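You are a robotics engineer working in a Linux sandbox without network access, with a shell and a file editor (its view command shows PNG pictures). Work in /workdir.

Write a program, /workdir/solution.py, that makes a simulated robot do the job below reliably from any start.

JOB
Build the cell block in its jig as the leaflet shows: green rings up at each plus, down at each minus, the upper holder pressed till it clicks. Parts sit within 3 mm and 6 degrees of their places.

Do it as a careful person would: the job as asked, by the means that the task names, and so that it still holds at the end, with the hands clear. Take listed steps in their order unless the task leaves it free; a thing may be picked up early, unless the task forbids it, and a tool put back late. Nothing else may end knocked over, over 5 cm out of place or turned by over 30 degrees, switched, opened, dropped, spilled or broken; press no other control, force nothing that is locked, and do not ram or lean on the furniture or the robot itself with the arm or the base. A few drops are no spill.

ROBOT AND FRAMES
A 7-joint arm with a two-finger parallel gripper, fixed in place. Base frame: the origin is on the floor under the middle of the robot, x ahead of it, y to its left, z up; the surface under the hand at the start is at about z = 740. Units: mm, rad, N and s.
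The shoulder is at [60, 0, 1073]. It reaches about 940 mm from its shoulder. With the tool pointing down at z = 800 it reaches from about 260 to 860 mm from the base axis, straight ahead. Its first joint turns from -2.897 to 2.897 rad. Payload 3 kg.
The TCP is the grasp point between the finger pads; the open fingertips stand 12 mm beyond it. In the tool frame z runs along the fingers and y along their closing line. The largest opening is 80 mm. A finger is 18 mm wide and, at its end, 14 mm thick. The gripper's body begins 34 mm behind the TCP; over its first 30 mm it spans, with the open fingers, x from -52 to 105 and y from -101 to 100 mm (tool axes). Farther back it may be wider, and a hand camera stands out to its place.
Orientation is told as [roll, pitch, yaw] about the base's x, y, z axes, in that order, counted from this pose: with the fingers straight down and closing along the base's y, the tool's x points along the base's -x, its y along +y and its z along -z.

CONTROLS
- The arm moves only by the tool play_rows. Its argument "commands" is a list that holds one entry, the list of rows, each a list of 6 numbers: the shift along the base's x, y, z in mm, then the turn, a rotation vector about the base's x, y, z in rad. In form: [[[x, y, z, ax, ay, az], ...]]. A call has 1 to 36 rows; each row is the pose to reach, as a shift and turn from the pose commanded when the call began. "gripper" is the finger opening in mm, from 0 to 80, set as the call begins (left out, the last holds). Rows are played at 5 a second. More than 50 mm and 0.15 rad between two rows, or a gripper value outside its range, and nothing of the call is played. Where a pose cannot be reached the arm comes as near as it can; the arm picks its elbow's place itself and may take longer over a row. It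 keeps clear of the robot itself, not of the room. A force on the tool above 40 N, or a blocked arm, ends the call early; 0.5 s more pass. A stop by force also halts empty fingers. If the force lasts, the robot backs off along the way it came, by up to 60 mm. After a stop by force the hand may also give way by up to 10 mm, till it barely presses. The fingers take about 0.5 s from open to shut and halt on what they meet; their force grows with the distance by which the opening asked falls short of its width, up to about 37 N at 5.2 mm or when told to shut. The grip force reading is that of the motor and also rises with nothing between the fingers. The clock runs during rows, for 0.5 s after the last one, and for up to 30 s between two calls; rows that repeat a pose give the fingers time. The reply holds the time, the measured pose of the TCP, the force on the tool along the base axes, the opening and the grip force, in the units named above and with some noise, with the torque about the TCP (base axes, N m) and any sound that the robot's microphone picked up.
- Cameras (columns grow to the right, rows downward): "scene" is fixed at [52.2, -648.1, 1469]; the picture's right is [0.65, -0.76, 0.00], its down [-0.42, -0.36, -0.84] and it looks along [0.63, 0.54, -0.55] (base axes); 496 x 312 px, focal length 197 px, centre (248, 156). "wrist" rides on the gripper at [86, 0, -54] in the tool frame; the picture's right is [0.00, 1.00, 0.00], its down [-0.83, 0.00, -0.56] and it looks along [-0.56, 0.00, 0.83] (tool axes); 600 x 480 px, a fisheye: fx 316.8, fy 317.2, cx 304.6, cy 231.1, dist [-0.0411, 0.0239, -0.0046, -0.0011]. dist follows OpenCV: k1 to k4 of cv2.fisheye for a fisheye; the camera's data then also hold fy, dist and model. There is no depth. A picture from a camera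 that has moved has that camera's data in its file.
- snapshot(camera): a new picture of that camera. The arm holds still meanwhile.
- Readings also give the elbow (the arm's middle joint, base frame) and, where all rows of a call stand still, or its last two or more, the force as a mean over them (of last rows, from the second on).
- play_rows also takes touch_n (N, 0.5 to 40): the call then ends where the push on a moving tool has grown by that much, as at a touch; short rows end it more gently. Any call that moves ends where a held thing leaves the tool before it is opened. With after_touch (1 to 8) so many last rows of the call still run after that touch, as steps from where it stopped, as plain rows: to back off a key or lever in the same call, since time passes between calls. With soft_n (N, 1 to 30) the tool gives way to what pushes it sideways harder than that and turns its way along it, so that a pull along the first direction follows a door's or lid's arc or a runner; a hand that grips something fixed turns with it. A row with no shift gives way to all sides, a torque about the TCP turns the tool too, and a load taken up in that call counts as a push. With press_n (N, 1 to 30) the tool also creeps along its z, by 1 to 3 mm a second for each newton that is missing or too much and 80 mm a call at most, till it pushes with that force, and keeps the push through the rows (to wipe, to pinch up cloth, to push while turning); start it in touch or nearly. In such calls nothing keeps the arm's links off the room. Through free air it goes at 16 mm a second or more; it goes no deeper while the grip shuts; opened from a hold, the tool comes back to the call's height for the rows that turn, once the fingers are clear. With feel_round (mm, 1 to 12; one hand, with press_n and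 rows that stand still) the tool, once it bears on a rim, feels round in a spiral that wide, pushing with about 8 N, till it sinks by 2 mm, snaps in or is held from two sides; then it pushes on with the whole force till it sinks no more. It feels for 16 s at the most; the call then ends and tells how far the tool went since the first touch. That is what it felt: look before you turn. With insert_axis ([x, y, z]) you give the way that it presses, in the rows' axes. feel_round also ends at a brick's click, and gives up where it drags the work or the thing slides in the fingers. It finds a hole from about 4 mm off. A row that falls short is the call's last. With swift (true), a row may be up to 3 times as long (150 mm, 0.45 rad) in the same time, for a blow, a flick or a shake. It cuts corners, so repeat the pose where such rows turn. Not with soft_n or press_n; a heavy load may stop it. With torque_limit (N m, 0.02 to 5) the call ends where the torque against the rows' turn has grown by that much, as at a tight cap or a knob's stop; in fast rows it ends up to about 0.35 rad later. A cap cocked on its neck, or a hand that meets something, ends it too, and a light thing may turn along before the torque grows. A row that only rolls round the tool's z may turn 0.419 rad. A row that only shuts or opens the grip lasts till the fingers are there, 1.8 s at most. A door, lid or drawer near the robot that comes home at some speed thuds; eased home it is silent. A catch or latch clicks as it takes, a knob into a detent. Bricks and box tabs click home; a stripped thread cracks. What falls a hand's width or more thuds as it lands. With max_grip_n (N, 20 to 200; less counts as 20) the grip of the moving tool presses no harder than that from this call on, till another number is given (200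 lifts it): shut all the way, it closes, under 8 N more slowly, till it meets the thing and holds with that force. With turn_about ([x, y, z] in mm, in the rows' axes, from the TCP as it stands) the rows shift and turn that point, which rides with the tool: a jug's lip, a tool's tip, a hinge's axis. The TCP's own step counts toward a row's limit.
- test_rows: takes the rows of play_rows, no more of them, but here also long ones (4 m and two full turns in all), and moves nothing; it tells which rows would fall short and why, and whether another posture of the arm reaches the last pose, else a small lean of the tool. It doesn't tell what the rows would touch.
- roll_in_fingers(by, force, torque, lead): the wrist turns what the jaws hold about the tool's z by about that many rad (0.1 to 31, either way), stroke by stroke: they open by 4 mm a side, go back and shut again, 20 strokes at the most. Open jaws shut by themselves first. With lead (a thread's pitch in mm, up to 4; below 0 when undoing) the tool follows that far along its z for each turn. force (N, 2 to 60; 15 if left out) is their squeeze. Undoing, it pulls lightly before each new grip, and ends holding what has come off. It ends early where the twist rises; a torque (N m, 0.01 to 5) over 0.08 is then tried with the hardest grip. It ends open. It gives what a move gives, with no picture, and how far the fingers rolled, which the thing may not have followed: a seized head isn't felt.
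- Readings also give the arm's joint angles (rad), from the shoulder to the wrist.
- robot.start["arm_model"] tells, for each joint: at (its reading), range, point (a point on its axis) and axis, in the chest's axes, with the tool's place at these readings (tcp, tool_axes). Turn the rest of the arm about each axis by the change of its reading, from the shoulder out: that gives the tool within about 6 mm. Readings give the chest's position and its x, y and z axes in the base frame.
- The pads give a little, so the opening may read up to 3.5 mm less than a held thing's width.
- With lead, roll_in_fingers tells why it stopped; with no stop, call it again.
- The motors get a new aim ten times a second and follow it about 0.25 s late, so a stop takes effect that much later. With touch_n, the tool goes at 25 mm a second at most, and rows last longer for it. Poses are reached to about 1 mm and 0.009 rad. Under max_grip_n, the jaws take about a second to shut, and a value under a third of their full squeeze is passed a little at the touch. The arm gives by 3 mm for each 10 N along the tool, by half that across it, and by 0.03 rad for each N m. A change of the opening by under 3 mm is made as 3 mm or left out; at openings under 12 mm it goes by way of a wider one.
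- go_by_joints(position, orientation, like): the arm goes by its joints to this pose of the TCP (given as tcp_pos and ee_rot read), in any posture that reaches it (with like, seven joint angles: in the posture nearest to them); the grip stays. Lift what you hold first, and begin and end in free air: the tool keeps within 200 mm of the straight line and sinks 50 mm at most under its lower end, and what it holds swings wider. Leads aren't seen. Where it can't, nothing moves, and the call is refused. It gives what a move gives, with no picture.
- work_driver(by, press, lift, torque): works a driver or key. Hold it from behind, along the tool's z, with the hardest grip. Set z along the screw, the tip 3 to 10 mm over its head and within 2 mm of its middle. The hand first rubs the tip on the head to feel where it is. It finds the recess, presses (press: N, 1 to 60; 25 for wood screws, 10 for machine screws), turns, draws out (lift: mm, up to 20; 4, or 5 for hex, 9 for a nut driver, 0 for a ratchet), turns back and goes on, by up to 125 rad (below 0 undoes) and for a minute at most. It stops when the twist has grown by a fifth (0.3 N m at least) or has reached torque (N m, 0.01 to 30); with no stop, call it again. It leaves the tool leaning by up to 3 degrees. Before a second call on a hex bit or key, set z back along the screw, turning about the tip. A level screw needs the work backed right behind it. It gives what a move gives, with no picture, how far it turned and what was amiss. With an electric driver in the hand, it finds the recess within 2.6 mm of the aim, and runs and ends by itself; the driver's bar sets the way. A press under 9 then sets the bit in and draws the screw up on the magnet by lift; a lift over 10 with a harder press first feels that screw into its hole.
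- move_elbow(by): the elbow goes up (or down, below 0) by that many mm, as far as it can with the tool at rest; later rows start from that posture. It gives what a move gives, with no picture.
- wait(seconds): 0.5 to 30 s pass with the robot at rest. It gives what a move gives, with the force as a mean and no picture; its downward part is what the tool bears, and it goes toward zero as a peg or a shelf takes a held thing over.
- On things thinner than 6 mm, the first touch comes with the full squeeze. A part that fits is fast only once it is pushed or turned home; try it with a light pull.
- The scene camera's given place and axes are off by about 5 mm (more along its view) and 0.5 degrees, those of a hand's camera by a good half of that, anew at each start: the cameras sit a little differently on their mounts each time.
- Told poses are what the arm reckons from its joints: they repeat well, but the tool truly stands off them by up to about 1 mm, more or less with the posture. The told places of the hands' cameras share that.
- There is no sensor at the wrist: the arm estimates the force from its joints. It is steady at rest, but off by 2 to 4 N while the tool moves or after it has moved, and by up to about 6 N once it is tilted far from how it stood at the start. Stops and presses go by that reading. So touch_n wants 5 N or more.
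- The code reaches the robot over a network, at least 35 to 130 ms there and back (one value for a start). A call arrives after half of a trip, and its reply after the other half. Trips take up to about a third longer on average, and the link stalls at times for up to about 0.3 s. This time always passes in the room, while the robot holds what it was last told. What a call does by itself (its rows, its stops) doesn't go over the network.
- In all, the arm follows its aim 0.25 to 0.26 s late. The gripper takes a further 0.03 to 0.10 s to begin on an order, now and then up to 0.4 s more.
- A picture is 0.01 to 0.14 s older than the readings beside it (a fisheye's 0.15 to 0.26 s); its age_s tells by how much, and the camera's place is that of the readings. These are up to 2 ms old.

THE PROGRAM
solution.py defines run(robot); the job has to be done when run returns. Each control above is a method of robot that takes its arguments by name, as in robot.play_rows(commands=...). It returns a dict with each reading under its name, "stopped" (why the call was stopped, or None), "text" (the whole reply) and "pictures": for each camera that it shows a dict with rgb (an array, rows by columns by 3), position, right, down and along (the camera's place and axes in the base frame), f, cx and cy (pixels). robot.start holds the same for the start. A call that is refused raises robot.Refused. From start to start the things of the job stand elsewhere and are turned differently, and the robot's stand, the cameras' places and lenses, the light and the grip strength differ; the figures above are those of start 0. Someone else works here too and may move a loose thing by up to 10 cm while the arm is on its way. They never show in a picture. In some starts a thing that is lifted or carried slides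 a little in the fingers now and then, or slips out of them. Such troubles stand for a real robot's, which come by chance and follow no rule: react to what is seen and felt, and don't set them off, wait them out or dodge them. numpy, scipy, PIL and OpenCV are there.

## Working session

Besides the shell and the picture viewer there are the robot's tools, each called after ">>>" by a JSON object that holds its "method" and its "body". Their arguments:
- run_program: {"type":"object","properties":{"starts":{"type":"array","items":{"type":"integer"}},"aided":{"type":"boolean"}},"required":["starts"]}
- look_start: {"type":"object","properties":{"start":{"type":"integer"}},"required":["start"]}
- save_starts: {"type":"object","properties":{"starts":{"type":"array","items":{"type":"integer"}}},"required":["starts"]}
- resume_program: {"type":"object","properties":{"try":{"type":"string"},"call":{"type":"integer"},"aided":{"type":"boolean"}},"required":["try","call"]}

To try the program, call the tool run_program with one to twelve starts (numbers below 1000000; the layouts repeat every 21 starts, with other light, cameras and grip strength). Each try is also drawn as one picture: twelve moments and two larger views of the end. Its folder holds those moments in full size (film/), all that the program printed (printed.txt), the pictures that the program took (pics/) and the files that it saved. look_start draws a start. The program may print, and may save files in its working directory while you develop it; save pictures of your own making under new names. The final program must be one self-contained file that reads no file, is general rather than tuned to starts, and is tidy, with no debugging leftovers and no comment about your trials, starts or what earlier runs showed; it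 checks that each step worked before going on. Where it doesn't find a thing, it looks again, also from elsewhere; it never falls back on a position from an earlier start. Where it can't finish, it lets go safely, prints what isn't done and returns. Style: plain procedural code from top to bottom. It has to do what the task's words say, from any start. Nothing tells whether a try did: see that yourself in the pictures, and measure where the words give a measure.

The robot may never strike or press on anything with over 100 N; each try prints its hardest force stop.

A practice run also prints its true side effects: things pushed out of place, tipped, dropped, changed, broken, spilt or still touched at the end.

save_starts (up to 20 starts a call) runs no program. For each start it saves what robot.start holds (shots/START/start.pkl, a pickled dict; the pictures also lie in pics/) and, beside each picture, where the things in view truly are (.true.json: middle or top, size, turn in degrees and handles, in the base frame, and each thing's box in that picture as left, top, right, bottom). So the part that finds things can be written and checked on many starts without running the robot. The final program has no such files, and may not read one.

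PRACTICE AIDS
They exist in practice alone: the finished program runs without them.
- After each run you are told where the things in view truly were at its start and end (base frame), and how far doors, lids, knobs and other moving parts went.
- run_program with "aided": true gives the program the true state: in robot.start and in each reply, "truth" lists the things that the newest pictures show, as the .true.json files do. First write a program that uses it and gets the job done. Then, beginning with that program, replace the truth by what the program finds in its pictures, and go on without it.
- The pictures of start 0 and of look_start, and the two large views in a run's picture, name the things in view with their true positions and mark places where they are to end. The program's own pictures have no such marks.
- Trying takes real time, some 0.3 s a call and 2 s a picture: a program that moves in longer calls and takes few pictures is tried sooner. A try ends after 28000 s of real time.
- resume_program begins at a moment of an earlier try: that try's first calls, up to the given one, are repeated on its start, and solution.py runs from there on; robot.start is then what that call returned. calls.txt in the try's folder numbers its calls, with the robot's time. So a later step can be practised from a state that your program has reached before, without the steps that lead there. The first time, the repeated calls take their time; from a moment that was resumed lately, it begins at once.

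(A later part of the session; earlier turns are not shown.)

```bash
cd /workdir; cat src/a_head.py src/g_plan.py
```

```text
"""Build a 2 x 6 cell block in its jig, guided by the hand camera.

Lengths are in mm. A pose is a 4 x 4 matrix in the base frame.
"""
from itertools import product

import cv2
import numpy as np
from scipy.ndimage import gaussian_filter1d, maximum_filter, uniform_filter1d
from scipy.spatial import cKDTree
from scipy.spatial.transform import Rotation

TABLE = 740.0
SHOULDER = np.array([60.0, 0.0, 1073.0])
FINGERS_DOWN = np.diag([-1.0, 1.0, -1.0])

# What the program knows: the robot, its last reading, the pose last commanded,
# the correction of the camera's mount, and the things on the bench.
S = {}


class Trouble(Exception):
    """A step did not work."""


# ---------------------------------------------------------------- poses

def pose(position=(0, 0, 0), rotation=np.eye(3)):
    T = np.eye(4)
    T[:3, :3], T[:3, 3] = rotation, position
    return T


def turn(axis, degrees):
    return Rotation.from_euler(axis, degrees, degrees=True).as_matrix()


def flat(x, y, z, yaw=0.0):
    return pose((x, y, z), turn('z', yaw))


def nudge(step):
    """The pose of a shift (mm) and a rotation vector (degrees)."""
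    return pose(step[:3], Rotation.from_rotvec(np.radians(step[3:])).as_matrix())


def as_step(T):
    return np.r_[T[:3, 3], np.degrees(Rotation.from_matrix(T[:3, :3]).as_rotvec())]


def inv(T):
    return np.linalg.inv(T)


def move(T, points):
    return np.asarray(points, float) @ T[:3, :3].T + T[:3, 3]


def raised(T, height):
    return pose((0, 0, height)) @ T


def backed(T, distance):
    """The tool pose T, drawn back along its fingers."""
    return T @ pose((0, 0, -distance))


def turned(T, rotation, point):
    """T, turned about a point."""
    return pose(point, rotation) @ pose(-point) @ T


def levelled(T, height):
    return flat(T[0, 3], T[1, 3], height, yaw_of(T))


def yaw_of(T):
    return np.degrees(np.arctan2(T[1, 0], T[0, 0]))


def wrap(degrees, period=360):
    return (degrees + period / 2) % period - period / 2


def bearing(point):
    return np.degrees(np.arctan2(point[1] - SHOULDER[1], point[0] - SHOULDER[0]))


def radius(point):
    return np.hypot(point[0] - SHOULDER[0], point[1] - SHOULDER[1])


def polar(distance, azimuth, z):
    a = np.radians(azimuth)
    return np.array([SHOULDER[0] + distance * np.cos(a), SHOULDER[1] + distance * np.sin(a), z])


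def unit(v):
    return v / (np.linalg.norm(v, axis=-1, keepdims=True) + 1e-12)


# ---------------------------------------------------------------- choosing a grasp

def cloud(kind):
    """Points that fill a thing's shape."""
    clouds = S.setdefault('clouds', {})
    if kind not in clouds:
        points = []
        for part in SHAPES[kind]:
            low, high = np.r_[part['outline'].min(0), part['z'][0]], np.r_[part['outline'].max(0), part['z'][1]]
            axes = [np.linspace(a, b, int((b - a) / 9) + 2) for a, b in zip(low, high)]
            grid = np.stack(np.meshgrid(*axes), -1).reshape(-1, 3)
            edges = part['edges'][:, 0]
            points += [grid[(grid @ part['normals'].T <= part['offsets'] + 0.01).all(1)],
                       edges[(edges[:, 2] > high[2] - 0.01) | (np.arange(len(edges)) % 5 == 0)]]
        clouds[kind] = np.vstack(points)
    return clouds[kind]


def obstacles(middle, *without):
    points = np.vstack([move(item['pose'], cloud(item['kind'])) for item in S['things']
                        if not any(item is other for other in without)])
    return points[np.linalg.norm(points[:, :2] - middle[:2], axis=1) < 330]


def clearance(T, opening, points):
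    """The least distance of fingers, hand, camera and wrist from these points and from the bench."""
    y = opening / 2
    boxes = np.array([[(-9, y, -3), (9, y + 14, 12)], [(-10, y, -34), (10, y + 22, -3)],
                      [(-52, -101, -64), (52, 101, -34)], [(-60, -101, -260), (60, 101, -64)],
                      [(52, -35, -120), (105, 35, -34)]], float)
    wrist = 88 * unit(move(inv(T), SHOULDER) * (1, 1, 0)) - (0, 0, 207)
    up = np.array([T[2, 0], -abs(T[2, 1]), T[2, 2]])
    lowest = T[2, 3] + np.minimum(boxes[:, 0] * up, boxes[:, 1] * up).sum(1).min()
    p = move(inv(T), points[points[:, 2] > lowest - 12])
    gaps = [np.linalg.norm(p - wrist, axis=1).min(initial=82) - 70]
    p[:, 1] = abs(p[:, 1])
    gaps += [np.linalg.norm(p - np.clip(p, low, high), axis=1).min(initial=12) for low, high in boxes]
    return min(*gaps, 4 * (lowest - TABLE))


def grasp(item, point, yaw, tilt, width, room=12, cost=0.0, drop=0.0, roll=0.0, twist=0.0):
    """A way to hold a thing: the tool at a point, tilted about the fingers' closing line.

    The fingers open by `room` more than its `width`. `drop` is how far over its seat the thing has to be let go.
    With `roll` or `twist` the fingers stand askew to the thing, and swing it round by that much as they close.
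    """
    T = tool_pose(point, yaw) @ pose(rotation=turn('y', tilt))
    return {'grip': inv(T) @ item['pose'], 'width': width, 'widest': width + 2 + abs(roll) / 4, 'drop': drop,
            'opening': min(80, width + room + (abs(roll) + abs(twist)) / 2),
            'skew': inv(T) @ turned(T, turn('ZXZ', [yaw + twist, roll, -yaw]), T[:3, 3]),
            'cost': cost + abs(tilt) / 2 + abs(twist) + 2 * abs(roll)}


def tool_on(item, hold):
    """Where the tool has to be for this grasp."""
    return item['pose'] @ inv(hold['grip']) @ hold['skew']


def either_way(largest, steps=(0, 7, 14, 22, 30, 37, 43, 50)):
    return sorted({side * angle for angle in steps for side in BOTH if angle <= largest})


def cell_grasps(cell, roughly):
    middle, axis = cell['pose'][:3, 3], cell['pose'][:3, 2]
    if end_up(cell):
        top, yaws = middle + 35 * end_up(cell) * axis, range(0, 360, 15)
        return ([grasp(cell, top - (0, 0, depth), yaw, tilt, 21, cost=8 - depth, roll=roll)
                 for depth in (8, 0) for yaw in yaws for tilt in either_way(50 if roughly else 30)
                 for roll in either_way(32 * roughly, (0, 12, 24, 32))]
                + [grasp(cell, top + (0, 0, 3.5), yaw, 0, 21, cost=25 + 70 * roughly, drop=8.5) for yaw in yaws])
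    along = np.degrees(np.arctan2(axis[1], axis[0]))
    across = [grasp(cell, middle + x * axis + (0, 0, 6 + abs(tilt) / 30 + high), along + a, tilt, 21,
                    cost=abs(x) / 10 + 3 * high, twist=twist)
              for x in (0, 30, -30) for a in (0, 180) for tilt in either_way(43) for high in (0, 3.5)
              for twist in either_way(30, (0, 15, 30))]
    return across + [grasp(cell, middle + (0, 0, 6 + abs(tilt) / 30), along + a, tilt, 70, cost=15)
                     for a in (90, 270) for tilt in either_way(43)]


def grasps(item, roughly=False):
    """Ways to hold a thing for building it in or, `roughly`, just for bringing it nearer."""
    kind, standing = item['kind'], end_up(item)
    if kind == 'cell':
        return cell_grasps(item, roughly)
    # The grips are worked out on a level copy at the origin; they hold for the thing however it lies.
    copy = thing(kind, pose(rotation=turn('x', 0 if standing == 1 else 90)))
    if kind == 'lower holder' and not standing:
        return [grasp(copy, (x, -along, 7), yaw, tilt, 8.7, 16, abs(along - 40) / 4)
                for x in (78, -78) for along in (28, 40, 50) for yaw in (90, 270) for tilt in either_way(43)]
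    if kind == 'lower holder':
        return [grasp(copy, (x, 0, 74.5 + abs(tilt) / 12), yaw, tilt, 4.6, 18)
                for x in (80, -80) for yaw in (90, 270) for tilt in either_way(43 if roughly else 14)]
    if kind == 'upper holder':
        by_a_tab = [grasp(copy, (x, 0, 15 + abs(tilt) / 12 + abs(roll) / 4), yaw, tilt, 14,
                          cost=30, roll=roll, twist=twist)
                    for x in (84, -84) for yaw in (0, 180) for tilt in either_way(37)
                    for roll in either_way(16, (0, 8, 16)) for twist in either_way(20, (0, 20)) if roughly]
        return by_a_tab + [grasp(copy, (x, 0, 14.5 + abs(tilt) / 15), yaw, tilt, 59.5, cost=abs(x) / 3)
                           for x in either_way(62 * roughly, (0, 24.5, 49, 62)) for yaw in (0, 180)
                           for tilt in either_way(37 if roughly else 22)]
    if kind == 'caddy':
        return [grasp(copy, (x, 0, 23), yaw, tilt, 74)
                for x in (46, -46) for yaw in (0, 180) for tilt in either_way(50)]
    if upturned_plate(item):
        # By its raised edge, and gently, since its lowest edge is pressed on the mat as the fingers swing it round.
        quarters = round(uphill(item) / 90)
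        copy['pose'] = copy['pose'] @ flat(0, 0, 0, 90 * quarters)
        return [dict(grasp(copy, (0, 0, 24.5 if quarters % 2 else 29), yaw, tilt, 0.4, 10, roll=roll), force=20)
                for yaw in (0, 180) for tilt in either_way(37) for roll in either_way(54, (0, 10, 20, 28, 36, 45, 54))]
    if kind == 'plate':
        return [grasp(copy, (0, 0, 15 + abs(tilt) / 12), yaw, tilt, 14 if yaw % 180 else 0.6, 16, yaw % 180 / 6,
                      twist=twist)
                for yaw in range(0, 360, 90 if roughly else 180) for tilt in either_way(43 if roughly else 30)
                for twist in either_way(30 * (roughly and yaw % 180 == 0), (0, 15, 30))]
    if not standing:
        return [grasp(copy, (x, -33, high + min(3, abs(tilt) / 6)), yaw, tilt, 65.8, 14,
                      abs(x) / 4 + abs(tilt) + 2 * abs(twist) + 2 * high, twist=twist)
                for x in either_way(60, (0, 20, 40, 60)) for yaw in (0, 180) for tilt in either_way(37)
                for twist in either_way(12, (0, 12)) for high in (11, 13)]
    if not roughly:
        return [grasp(copy, (0, 0, 67), yaw, 0, 1.6, 18, drop=16) for yaw in (0, 180)]
    return [grasp(copy, (x, 0, 66 + abs(tilt) / 12), yaw, tilt, 1.6, 18, abs(x) / 6 + 2 * abs(twist), twist=twist)
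            for x in either_way(70, (0, 25, 50, 70)) for yaw in (0, 180) for tilt in either_way(50)
            for twist in either_way(25, (0, 7, 14, 20, 25))]


def rating(T, opening, points):
    """What it costs to put the hand at T; infinite where it cannot go."""
    angles = angles_of(T)
    wrist, sideways = angles[0] - bearing(T[:3, 3]), angles[1:] @ unit(T[:2, 3] - SHOULDER[:2])
    reach = min(reach_left(T), reach_left(above(T)))
    if T[2, 2] > -0.6 or abs(wrist - 45) > min(150, 165 - abs(sideways)) or reach < 3:
        return np.inf
    gap = clearance(T, opening, points)
    return np.inf if gap < 1.2 else 40 / gap + abs(wrist - 30) / 60 + 6 * max(0, 8 - reach)


def best_seat(hold, seats, points):
    """Of the poses that a held thing may end in, the one that suits the hand best: (cost, pose)."""
    return min(((rating(raised(seat, hold['drop'] + 1.5) @ inv(hold['grip']), hold['width'] + 6, points), seat)
                for seat in seats), key=lambda option: option[0])


def times_tried(T):
    """How often the hand has gone for a thing at this place, and from this side."""
    steps = [as_step(inv(T) @ earlier) for earlier in S['tried']]
    return sum(np.linalg.norm(step[:3]) < 15 and np.linalg.norm(step[3:]) < 10 for step in steps)


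def choose_grasp(item, seats, options, ignoring=()):
    """The best grasp that serves both for picking a thing up and for setting it on one of the seats."""
    here, there = obstacles(item['pose'][:3, 3], item, *ignoring), obstacles(seats[0][:3, 3], item, *ignoring)
    everything = np.vstack([here, move(item['pose'], cloud(item['kind']))])
    best, choice = np.inf, None
    for hold in sorted(options, key=lambda hold: hold['cost']):
        if hold['cost'] + 6 > best:
            break
        T = tool_on(item, hold)
        cost = hold['cost'] + rating(T, hold['opening'], here)
        way_in = [T] + [raised(backed(T, 45), z) for z in (0, 15, 30, 45, 60)]
        if (cost + 3 < best and reach_left(above(way_in[1])) > 2
                and all(reach_left(U) > 2 and clearance(U, hold['opening'], everything) > 1.2 for U in way_in)):
            cost += best_seat(hold, seats, there)[0] + 8 * times_tried(T)
            if cost < best:
                best, choice = cost, hold
    return choice


def choose_drag(item, distance=90):
    """Where the shut fingers, set on a thing, begin a drag into the open that sweeps up nothing else, and its shift."""
    body = move(item['pose'], cloud(item['kind']))
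    middle, footprint = body.mean(0), cKDTree(body[:, :2])
    others = obstacles(middle, item)
    spots = [middle, middle + 0.6 * (min(body, key=radius) - middle)]
    spots = [np.r_[spot[:2], body[footprint.query_ball_point(spot[:2], 10), 2].max(initial=TABLE)] for spot in spots]
    options = []
    for way in (turn('z', heading)[:, 0] for heading in range(0, 360, 10)):
        gaps = np.array([footprint.query((others - s * way)[:, :2])[0] for s in np.linspace(0, distance, 6)])
        swept = ((gaps[0] > 9) & (gaps.min(0) < 6) | (gaps[-1] < 6)).sum()
        cost = swept - gaps[-1].min(initial=40) + abs(radius(middle + distance * way) - 600) / 5
        if upturned_plate(item):
            # The fingers would slide off its slope, so they come down behind it and push it along.
            spots = [np.r_[(middle - 50 * way)[:2], TABLE + 4]]
        options += [(cost + abs(tilt) / 3 + 25 * k, way,
                     tool_pose(spot + (0, 0, abs(tilt) / 6), yaw) @ pose(rotation=turn('y', tilt)))
                    for k, spot in enumerate(spots) for yaw in range(0, 360, 30)
                    for tilt in either_way(45, (0, 15, 30, 45)) if cost < 120]
    for _, way, T in sorted(options, key=lambda option: option[0]):
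        path = [pose(s * way) @ backed(T, 12) for s in np.linspace(0, distance, 5)]
        if all(rating(U, 0, others) < 20 for U in path + [raised(path[0], 20)]):
            return path[0], distance * way
    return None, None


def rake_poses(item, caddy, overlap, aside, shift):
    """Poses in which a caddy, sloping away from the robot, overlaps a thing's top and can be drawn back by `shift`."""
    body = move(item['pose'], cloud(item['kind']))
    top = np.r_[body[body[:, 2] > body[:, 2].max() - 3, :2].mean(0), body[:, 2].max()]
    others = cKDTree(obstacles(top, item, caddy, *cells_in(caddy)))
    poses = [flat(*top, bearing(top) + heading) @ pose(rotation=turn('y', slope)) @ flat(overlap - 66, y, 0, yaw)
             for heading in (0, -15, 15) for slope in (12, 20) for y in (0, -aside, aside) for yaw in (0, 180)]
    steps = np.vstack([np.linspace((0, 0, 0), end, 6) for end in (shift, (0, 0, 120))])
    return [T for T in poses if move(T, cloud('caddy'))[:, 2].min() > TABLE + 1
            and others.query(move(T, cloud('caddy')) + steps[:, None])[0].min() > 8]


def choose_rake(item, shift):
    """The emptiest caddy that reaches over a thing, the grasp for it and the poses in which it does."""
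    caddies = sorted(known('caddy'), key=lambda caddy: len(cells_in(caddy)))
    for aside, caddy, overlap in product((25, 44, 55), caddies, (45, 35, 25, 15, 5, -5)):
        seats = rake_poses(item, caddy, overlap, aside, shift)
        hold = choose_grasp(caddy, seats, grasps(caddy), cells_in(caddy)) if seats and end_up(caddy) == 1 else None
        if hold is not None:
            return caddy, hold, seats
    raise Trouble(f"the {item['kind']} is out of reach")
```

```bash
cd /workdir; cat src/h_hand.py
```

```text
# ---------------------------------------------------------------- picking and placing

# For each kind, heights over its seat: where it hovers for a last look, and where it may first touch.
HOVER = {'lower holder': 30, 'cell': 85, 'board': 90, 'upper holder': 35, 'plate': 30}
ENTRY = {'lower holder': 8, 'cell': 13.5, 'board': 70.5, 'upper holder': 10, 'plate': 3}


def locate(item, views):
    """Measure a thing where it is expected."""
    T, share = refit_loose(item, views)
    debug('locate', item['kind'], T[:3, 3] - item['pose'][:3, 3], round(share, 2))
    if share < 0.4:
        raise Trouble(f"the {item['kind']} is not where it was")
    item['pose'] = T


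def locate_from_above(item, views):
    """Edge-on the board looks like the mat, so from above it can only be followed by its stand."""
    if item['kind'] != 'board' or not end_up(item):
        locate(item, views)
    elif in_its_stand(item):
        offset = inv(S['stand']['pose']) @ item['pose']
        locate(S['stand'], views)
        item['pose'] = S['stand']['pose'] @ offset


def ring_shows(cell, views):
    """Whether the upper end of a standing cell has the green ring."""
    circle = [(x, y, 35 * end_up(cell)) for x, y in disc(7.5)['outline']]
    return colour_share(views, move(cell['pose'], circle), RING) > 0.4


def pick(item, hold):
    """Take two last looks at a thing, come at it along the fingers and grip it."""
    T = tool_on(item, hold)
    S['tried'].append(T)
    yaw, *lean = angles_of(T)
    over, ready, points = within_reach(facing(T[:3, 3], yaw, 150, 8, lean)), backed(T, 45), obstacles(T[:3, 3])
    while over[2, 3] < CRUISE and any(clearance(U, hold['opening'], points) < 10
                                      for U in leg(over, raised(ready, over[2, 3] - ready[2, 3]), 15) + [over]):
        over = raised(over, 15)
    views = [look_from(over, gripper=float(hold['opening']))]
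    locate_from_above(item, views)
    ready = backed(tool_on(item, hold), 45)
    glide(raised(ready, max(0, over[2, 3] - ready[2, 3])), ready, pace=20)
    views.append(look())
    locate_from_above(item, views[1:])
    locate_from_above(item, views)
    if item['kind'] == 'cell' and end_up(item) == (-1 if ring_shows(item, views) else 1):
        raise Trouble('the cell stands the other way up')
    T = tool_on(item, hold)
    glide(backed(T, 25), touch_n=12)
    settle(backed(T, 25), 0.4)
    if item['kind'] == 'board' and not end_up(item):
        push_down(backed(T, -4), 6)
        S['aim'] = S['tool']
    else:
        glide(T, pace=5, touch_n=12)
    close_on(item, hold)


def close_on(item, hold):
    """Shut the fingers. They centre and square the thing, so only errors along their faces remain."""
    error = as_step(inv(tool_on(item, hold)) @ S['tool'])
    grip = inv(nudge(error * (1, 0, 1, 0, 1, 0))) @ hold['grip']
    width = fingers(0, max_grip_n=hold.get('force', 200))
    debug('pick', item['kind'], error, 'width', width, S['reading']['gripper_force'])
    if not max(0.2, hold['width'] - 4) < width < hold['widest']:
        raise Trouble(f"the fingers missed the {item['kind']}")
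    S['held'] = item
    item.update(hold=hold, grip=grip, pose=S['tool'] @ grip)


def lift():
    glide(raised(S['aim'], 25), pace=8)


def over_the_block(item, view):
    """The board's lit edge is as pale as the mat; over the jig, though, any green will do for it."""
    if item['kind'] != 'board':
        return view
    return dict(view, label=np.where(view['label'] == MAT, PCB, view['label']))


def board_overhang(board, view, height):
    """How much farther toward the camera than expected the held board's green runs, at this height on it."""
    grip, x = board['grip'], np.arange(40, 105, 0.25)
    lines = [[(np.sign(grip[0, 0]) * u, v, height) for u in x] for v in np.arange(-4.5, 4.6, 0.5)]
    pixels = project(move(inv(camera_of(view)) @ view['tool'] @ grip, lines)).astype(np.float32)
    r, g, b = cv2.split(cv2.remap(view['rgb'], pixels, None, cv2.INTER_LINEAR))
    green = ((g - np.maximum(r, b)) / (g + 20)).max(0) > 0.12
    return x[np.cumsum(green - 0.7).argmax()] - 76.9


def measure_board(board, view):
    """Edge-on, the held board shows just how it stands sideways and where it ends; tells whether it hangs true."""
    grip = board['grip']
    board['pose'] = view['tool'] @ grip
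    T, _ = fit(board, [over_the_block(board, view)], [0, 1, 0, 0.25, 0, 0.25], nearby(board), (5, 3, 2), inv(grip))
    board['grip'] = inv(view['tool']) @ T
    overhang = board_overhang(board, view, 0)
    debug('board', as_step(board['grip'] @ inv(grip)), 'overhang', overhang)
    board['grip'] = pose((np.clip(overhang, -8, 8), 0, 0)) @ board['grip']
    return abs(overhang) < 2.5


def measure_grip(item, view):
    """Find how the held thing sits in the fingers: as it was gripped, unless it has clearly slid or swung."""
    item['pose'] = view['tool'] @ item['grip']
    pivot, others, view = inv(item['grip']), nearby(item), over_the_block(item, view)
    trials = [(0, 0, [0.2, 1, 0, 0.6, 0.2, 0.6], 0.0), (0, 0, [0.4, 1, 2, 0.6, 5, 0.6], 0.06)]
    trials += [(slide, swing, [0.4, 1, 3, 0.6, 5, 0.6], 0.12)
               for slide, swing in [(4 * k, 0) for k in range(5)] + [(0, a) for a in (-16, -8, 8, 16)]]
    fits = []
    for slide, swing, spread, penalty in trials:
        start = raised(view['tool'] @ pose(rotation=turn('y', swing)) @ item['grip'], -slide)
        reaches = (10, 6, 3, 2) if penalty else (5, 3, 2)
        T, share = fit(thing(item['kind'], start), [view], spread, others, reaches, pivot)
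        fits.append((share - penalty, T))
    share, T = max(fits, key=lambda result: result[0])
    debug('grip', as_step(inv(view['tool']) @ T @ pivot), [round(float(f[0]), 2) for f in fits])
    if share < 0.3:
        raise Trouble(f"the {item['kind']} is not in the fingers as it should be")
    item['pose'], item['grip'] = T, inv(view['tool']) @ T


def measure_base(base, view):
    """Where the view shows the thing that is built on. Its place is noted; its height is known and stays."""
    cells = known('cell', placed=True) if base['kind'] == 'lower holder' else []
    # The upper holder hides all but one end of the block and the jig, which does not tell how they are turned.
    hidden = S['held'] is not None and S['held']['kind'] == 'upper holder'
    T, share = refit(base, [view], 1.0, 0.5, (6, 4, 3, 2), cells + [S['jig']] * hidden, may_turn=not hidden)
    debug('base', as_step(inv(base['pose']) @ T), round(share, 2))
    if share < 0.3:
        raise Trouble(f"the {base['kind']} is not where it was")
    if not hidden:
        change = levelled(T, base['pose'][2, 3]) @ inv(base['pose'])
        for member in [base] + cells:
            member['pose'] = change @ member['pose']
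    return T


def push_down(goal, force, pace=2):
    """Go down toward a pose until the push reaches this force; returns the height that is left."""
    follow(leg(S['aim'], goal, pace) + [goal] * 2, touch_n=force)
    return S['tool'][2, 3] - goal[2, 3]


def thread_board(board, goal):
    """Enter the board between the posts: one corner, that against its post, then the other. Tells whether it is in."""
    grip = board['grip']
    side, seat = np.sign(grip[0, 0]), raised(goal, -board['hold']['drop']) @ grip

    def held_at(shift, height, tilt):
        tipped = turned(np.eye(4), turn('y', side * tilt), np.array([side * 77, 0, 0]))
        return seat @ pose((side * shift, 0, height)) @ tipped @ inv(grip)

    glide(held_at(-2, 73.5, 3), held_at(-2, 65.5, 3), pace=1.5)
    for shift in (1.4, 2.4, 3.4):
        glide(held_at(shift, 65.5, 3), held_at(shift, 65.5, 1.5), held_at(shift, 65, 0), held_at(0, 64, 0), pace=1.5)
        debug('threaded', shift, as_step(inv(S['aim']) @ S['tool']), S['reading']['contact_force'])
        if S['tool'][2, 3] < S['aim'][2, 3] + 2:
            return True
    return False


def ease_on(goal):
    """Push the upper holder onto the cells, going along wherever its lead-ins steer it; tells whether it is on."""
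    for _ in range(4):
        left = push_down(raised(goal, -2), 14) - 2
        debug('down', as_step(inv(goal) @ S['tool']), S['reading']['contact_force'])
        if not 5.5 < left < 8.2:
            break
        goal = pose((S['tool'] - goal)[:3, 3] * (1.2, 1.2, 0)) @ goal
        glide(raised(goal, left + 1.5))
    return left < 7


def lower(item, goal, slack):
    """Lower a held thing into its seat; tells whether it is in, or for a shallow seat within `slack` of that."""
    kind = item['kind']
    if kind == 'upper holder':
        return ease_on(goal)
    if kind == 'board' and not thread_board(item, goal):
        return False
    left = push_down(raised(goal, -1), 9) - 1
    debug('down', as_step(inv(goal) @ S['tool']), S['reading']['contact_force'])
    if kind == 'board':
        overhang = board_overhang(item, look(), 54)
        debug('overhang', overhang)
        return left < 4 and abs(overhang) < 4
    # Feeling round would swing a cell that is held by its very end, and with a plate it would drag the block.
    if item['hold']['drop'] or kind == 'plate':
        return left < slack
    if left > 4:
        follow([S['aim']] * 4, press_n=9, feel_round=3, insert_axis=[0, 0, -1])
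        S['aim'] = S['tool']
        debug('felt', as_step(inv(goal) @ S['tool']), [l for l in S['reading']['text'].split('\n') if 'touch' in l])
    return S['tool'][2, 3] < goal[2, 3] + 4


def let_go():
    """Open the fingers a little and draw them off."""
    item, S['held'] = S['held'], None
    fingers(max(item.pop('hold')['width'] + 6, 12))
    lift()


def hover_over(item, base, seats):
    """Carry the held thing over the one of its seats (poses on the thing `base`) that suits the hand best."""
    _, seat = best_seat(item['hold'], [base['pose'] @ seat for seat in seats], obstacles(base['pose'][:3, 3], item))
    travel(raised(seat, HOVER[item['kind']]) @ inv(item['grip']))
    return inv(base['pose']) @ seat


def insert(item, base, seats):
    """Line the held thing up with its seat by sight, and lower it in; where it catches, try a little to the side."""
    kind, seat = item['kind'], hover_over(item, base, seats)
    for k, aside in enumerate(((0, 0), (0, 0), (0, -0.9), (0, 0.9), (-0.9, 0), (0.9, 0),
                               (-0.8, -0.8), (0.8, 0.8), (-0.8, 0.8), (0.8, -0.8))):
        view = look()
        if kind != 'board':
            measure_grip(item, view)
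        elif not measure_board(item, view):
            regrip_board(item)
            seat = hover_over(item, base, seats)
            continue
        under = measure_base(base, view)
        if kind in ('upper holder', 'plate'):
            # The play of the layers adds up, so the upper ones keep toward the middle of the jig.
            under = under @ pose((0, np.clip(move(inv(under), S['jig']['pose'][:3, 3])[1] / 2, -0.8, 0.8), 0))
        T = under @ pose((*aside, 0)) @ seat @ inv(item['grip'])
        glide(raised(T, HOVER[kind]), pace=12)
        if not follow(leg(S['aim'], raised(T, ENTRY[kind] + 3), 5), touch_n=12):
            settle(raised(T, ENTRY[kind] + 3))
            debug('settled', as_step(inv(raised(T, ENTRY[kind] + 3)) @ S['tool']), S['reading']['contact_force'])
            if lower(item, raised(T, item['hold']['drop']), min(1.2 + 0.25 * k, 2.3)):
                item['pose'] = base['pose'] @ seat
                return
        glide(raised(S['aim'], T[2, 3] + HOVER[kind] - S['aim'][2, 3]), pace=8)
    raise Trouble(f'the {kind} would not go in')


def land(item, seats, force=8):
    """Carry the held thing to one of these poses on the mat, and lower it till it bears."""
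    cost, seat = best_seat(dict(item['hold'], drop=0), seats, obstacles(seats[0][:3, 3], item))
    if cost == np.inf:
        raise Trouble(f"there is no way to put the {item['kind']} down")
    travel(raised(seat, 40) @ inv(item['grip']))
    if item['kind'] == 'cell':
        measure_grip(item, look())
    T = seat @ inv(item['grip'])
    glide(raised(T, 40), pace=12, touch_n=12)
    if not follow(leg(S['aim'], raised(T, 15), 5), touch_n=12):
        settle(raised(T, 15), 0.4)
    push_down(raised(T, -force / 4), force, 1.5)
    debug('landed', as_step(inv(T) @ S['tool']), S['reading']['contact_force'])
    if np.linalg.norm((S['tool'] - T)[:3, 3]) > 14:
        raise Trouble(f"the {item['kind']} could not be put down")
    item['pose'] = seat


def across_the_block():
    """The poses in which the board lies flat on the cells and juts out over an end of the block."""
    block = known('lower holder', placed=True)[0]['pose']
    return [block @ flat(0, 0, 0, yaw) @ flat(37, 0, 75.5, 90) @ pose(rotation=turn('x', 90)) for yaw in (0, 180)]


def take_by_its_faces(board):
    """Lay the board, pinched by its edges, across the block; then scoop it up from the side by its upper edge."""
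    land(board, across_the_block())
    let_go()
    glide(raised(S['aim'], 50))
    locate(board, [look()])
    board['pose'] = board['pose'] @ pose(rotation=turn('x', -25))
    hold = min((grasp(thing('board', np.eye(4)), (0, 0, 58), yaw, 0, 1.6) for yaw in (0, 180)),
               key=lambda hold: abs(angles_of(tool_on(board, hold))[0] - 45))
    T = tool_on(board, hold)
    travel(backed(T, 45), gripper=70.0)
    settle(S['aim'], 0.5)
    glide(T, pace=5, touch_n=12)
    for opening in (55, 40, 25, 12):
        fingers(opening)
    close_on(board, hold)
    lift()


def regrip_board(board):
    """Stand the held board on the mat, which squares it, and take it anew: from straight above, by its middle."""
    land(board, on_the_mat(board, 1), 12)
    hold = max(grasps(board), key=lambda hold: tool_on(board, hold)[:3, 1] @ S['aim'][:3, 1])
    fingers(12)
    S['held'] = None
    glide(tool_on(board, hold), pace=8)
    settle(tool_on(board, hold), 0.4)
    close_on(board, hold)
    lift()


def on_the_mat(item, sign):
    """The poses in which a thing can be left at a free spot; `sign` tells which end is up, or is 0 to lay it down."""
    tilts, roll = [90 - 90 * sign], 0 if sign else uphill(item)
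    if item['kind'] == 'cell' and end_up(item) and not sign:
        # A standing cell cannot be laid flat, but from this slant it falls over.
        tilts = [90 - 50 * end_up(item)]
    if item['kind'] == 'lower holder' and not end_up(item):
        # On its side the holder leans on its posts; it rights itself once it is most of the way up.
        tilts = [15, 30] if sign else [111]
    if upturned_plate(item):
        # Likewise a plate that is held by an edge falls on its face.
        tilts, roll = [65], uphill(item)
    rests = [pose(rotation=turn('XZ', [tilt, roll])) for tilt in tilts]
    x, y, z = free_spot(item)
    return [flat(x, y, z - move(rest, cloud(item['kind']))[:, 2].min(), yaw) @ rest
            for rest in rests for yaw in range(0, 360, 15)]


def ready_to_stand(item, sign):
    """The poses in which a lying thing can be laid down so that the hand can then stand it up."""
    upright, laid = on_the_mat(item, sign), [thing(item['kind'], T) for T in on_the_mat(item, 0)]
    for most in (25, np.inf):
        poses = []
        for copy in laid:
            if choose_grasp(copy, upright, [hold for hold in grasps(copy, True) if hold['cost'] < most], [item]):
                poses.append(copy['pose'])
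        if poses:
            return poses
    raise Trouble(f"there is no room to stand the {item['kind']} up")


def rake_in(item):
    """Draw a thing from beyond the fingers' reach with an empty caddy, and put the caddy back."""
    middle = item['pose'][:3, 3]
    shift = polar(min(radius(middle) - 60, 820), bearing(middle), middle[2]) - middle
    caddy, hold, seats = choose_rake(item, shift)
    home = levelled(caddy['pose'], TABLE)
    for cell in cells_in(caddy):
        move_aside(cell, on_the_mat(cell, end_up(cell)))
    debug('rake', item['kind'], desc(item['pose']), desc(tool_on(caddy, hold)), len(seats))
    pick(caddy, hold)
    lift()
    try:
        land(caddy, seats)
        debug('raking', desc(caddy['pose']), desc(S['tool']), look() and S['reading']['contact_force'])
        follow(leg(S['aim'], pose(shift) @ S['aim'], 4))
        debug('raked', desc(S['tool']), look() and S['reading']['contact_force'])
    finally:
        if S['held'] is caddy:
            lift()
            land(caddy, [home])
            let_go()


def drag_into_the_open(item):
    """The last resort for a thing that cannot be gripped where it lies. The bench has to be surveyed anew after it."""
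    T, shift = (None, None) if item['kind'] == 'cell' and end_up(item) else choose_drag(item)
    if T is None and radius(item['pose'][:3, 3]) > 840:
        rake_in(item)
        raise Trouble(f"the {item['kind']} was out of reach and has been raked in")
    if T is None:
        raise Trouble(f"there is no way to get at the {item['kind']}")
    debug('drag', item['kind'], desc(T), shift)
    travel(raised(T, 45), gripper=0.0)
    if upturned_plate(item):
        glide(T, pose(shift) @ T, pace=5, touch_n=12)
    else:
        push_down(raised(T, -6), 6, 5)
        follow(leg(S['aim'], pose(shift) @ S['aim'], 5), press_n=6, insert_axis=[0, 0, -1])
        S['aim'] = S['tool']
    debug('dragged', desc(S['tool']), S['reading']['contact_force'])
    raise Trouble(f"the {item['kind']} could not be gripped and has been dragged into the open")


def parts_in_the_way(item, seats):
    """The loose parts that have to go before the hand can get at a thing."""
    parts = [part for kind in PARTS if kind != 'board' for part in known(kind, placed=False) if part is not item]
    parts.sort(key=lambda part: np.linalg.norm(part['pose'][:3, 3] - item['pose'][:3, 3]))
    for count in range(6):
        hold = choose_grasp(item, seats, grasps(item, roughly=True), parts[:count])
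        if hold is not None:
            return [part for part in parts[:count]
                    if clearance(tool_on(item, hold), hold['opening'], move(part['pose'], cloud(part['kind']))) < 2]
    return []


def move_aside(item, seats):
    hold = choose_grasp(item, seats, grasps(item, roughly=True))
    if hold is None:
        drag_into_the_open(item)
    debug('nearer', item['kind'], item['pose'][:3, 3], angles_of(tool_on(item, hold)), as_step(hold['skew'])[3:], seats[0][:3, 3])
    pick(item, hold)
    lift()
    land(item, seats)
    let_go()


def make_room(item, sign):
    for part in parts_in_the_way(item, on_the_mat(item, sign)):
        move_aside(part, on_the_mat(part, end_up(part)))


def bring_nearer(item, sign):
    """Move a thing that is too far off, hemmed in, lying or upside down to where it can be gripped properly."""
    if end_up(item) == -sign or upturned_plate(item):
        make_room(item, 0)
        move_aside(item, on_the_mat(item, 0))
        raise Trouble(f"a {item['kind']} was the wrong way up and has been tipped over")
    if end_up(item) == 0 and choose_grasp(item, on_the_mat(item, sign), grasps(item, roughly=True)) is None:
        make_room(item, 0)
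        move_aside(item, ready_to_stand(item, sign))
    make_room(item, sign)
    move_aside(item, on_the_mat(item, sign))
    if item['kind'] == 'lower holder':
        item['pose'] = levelled(item['pose'], TABLE)
```

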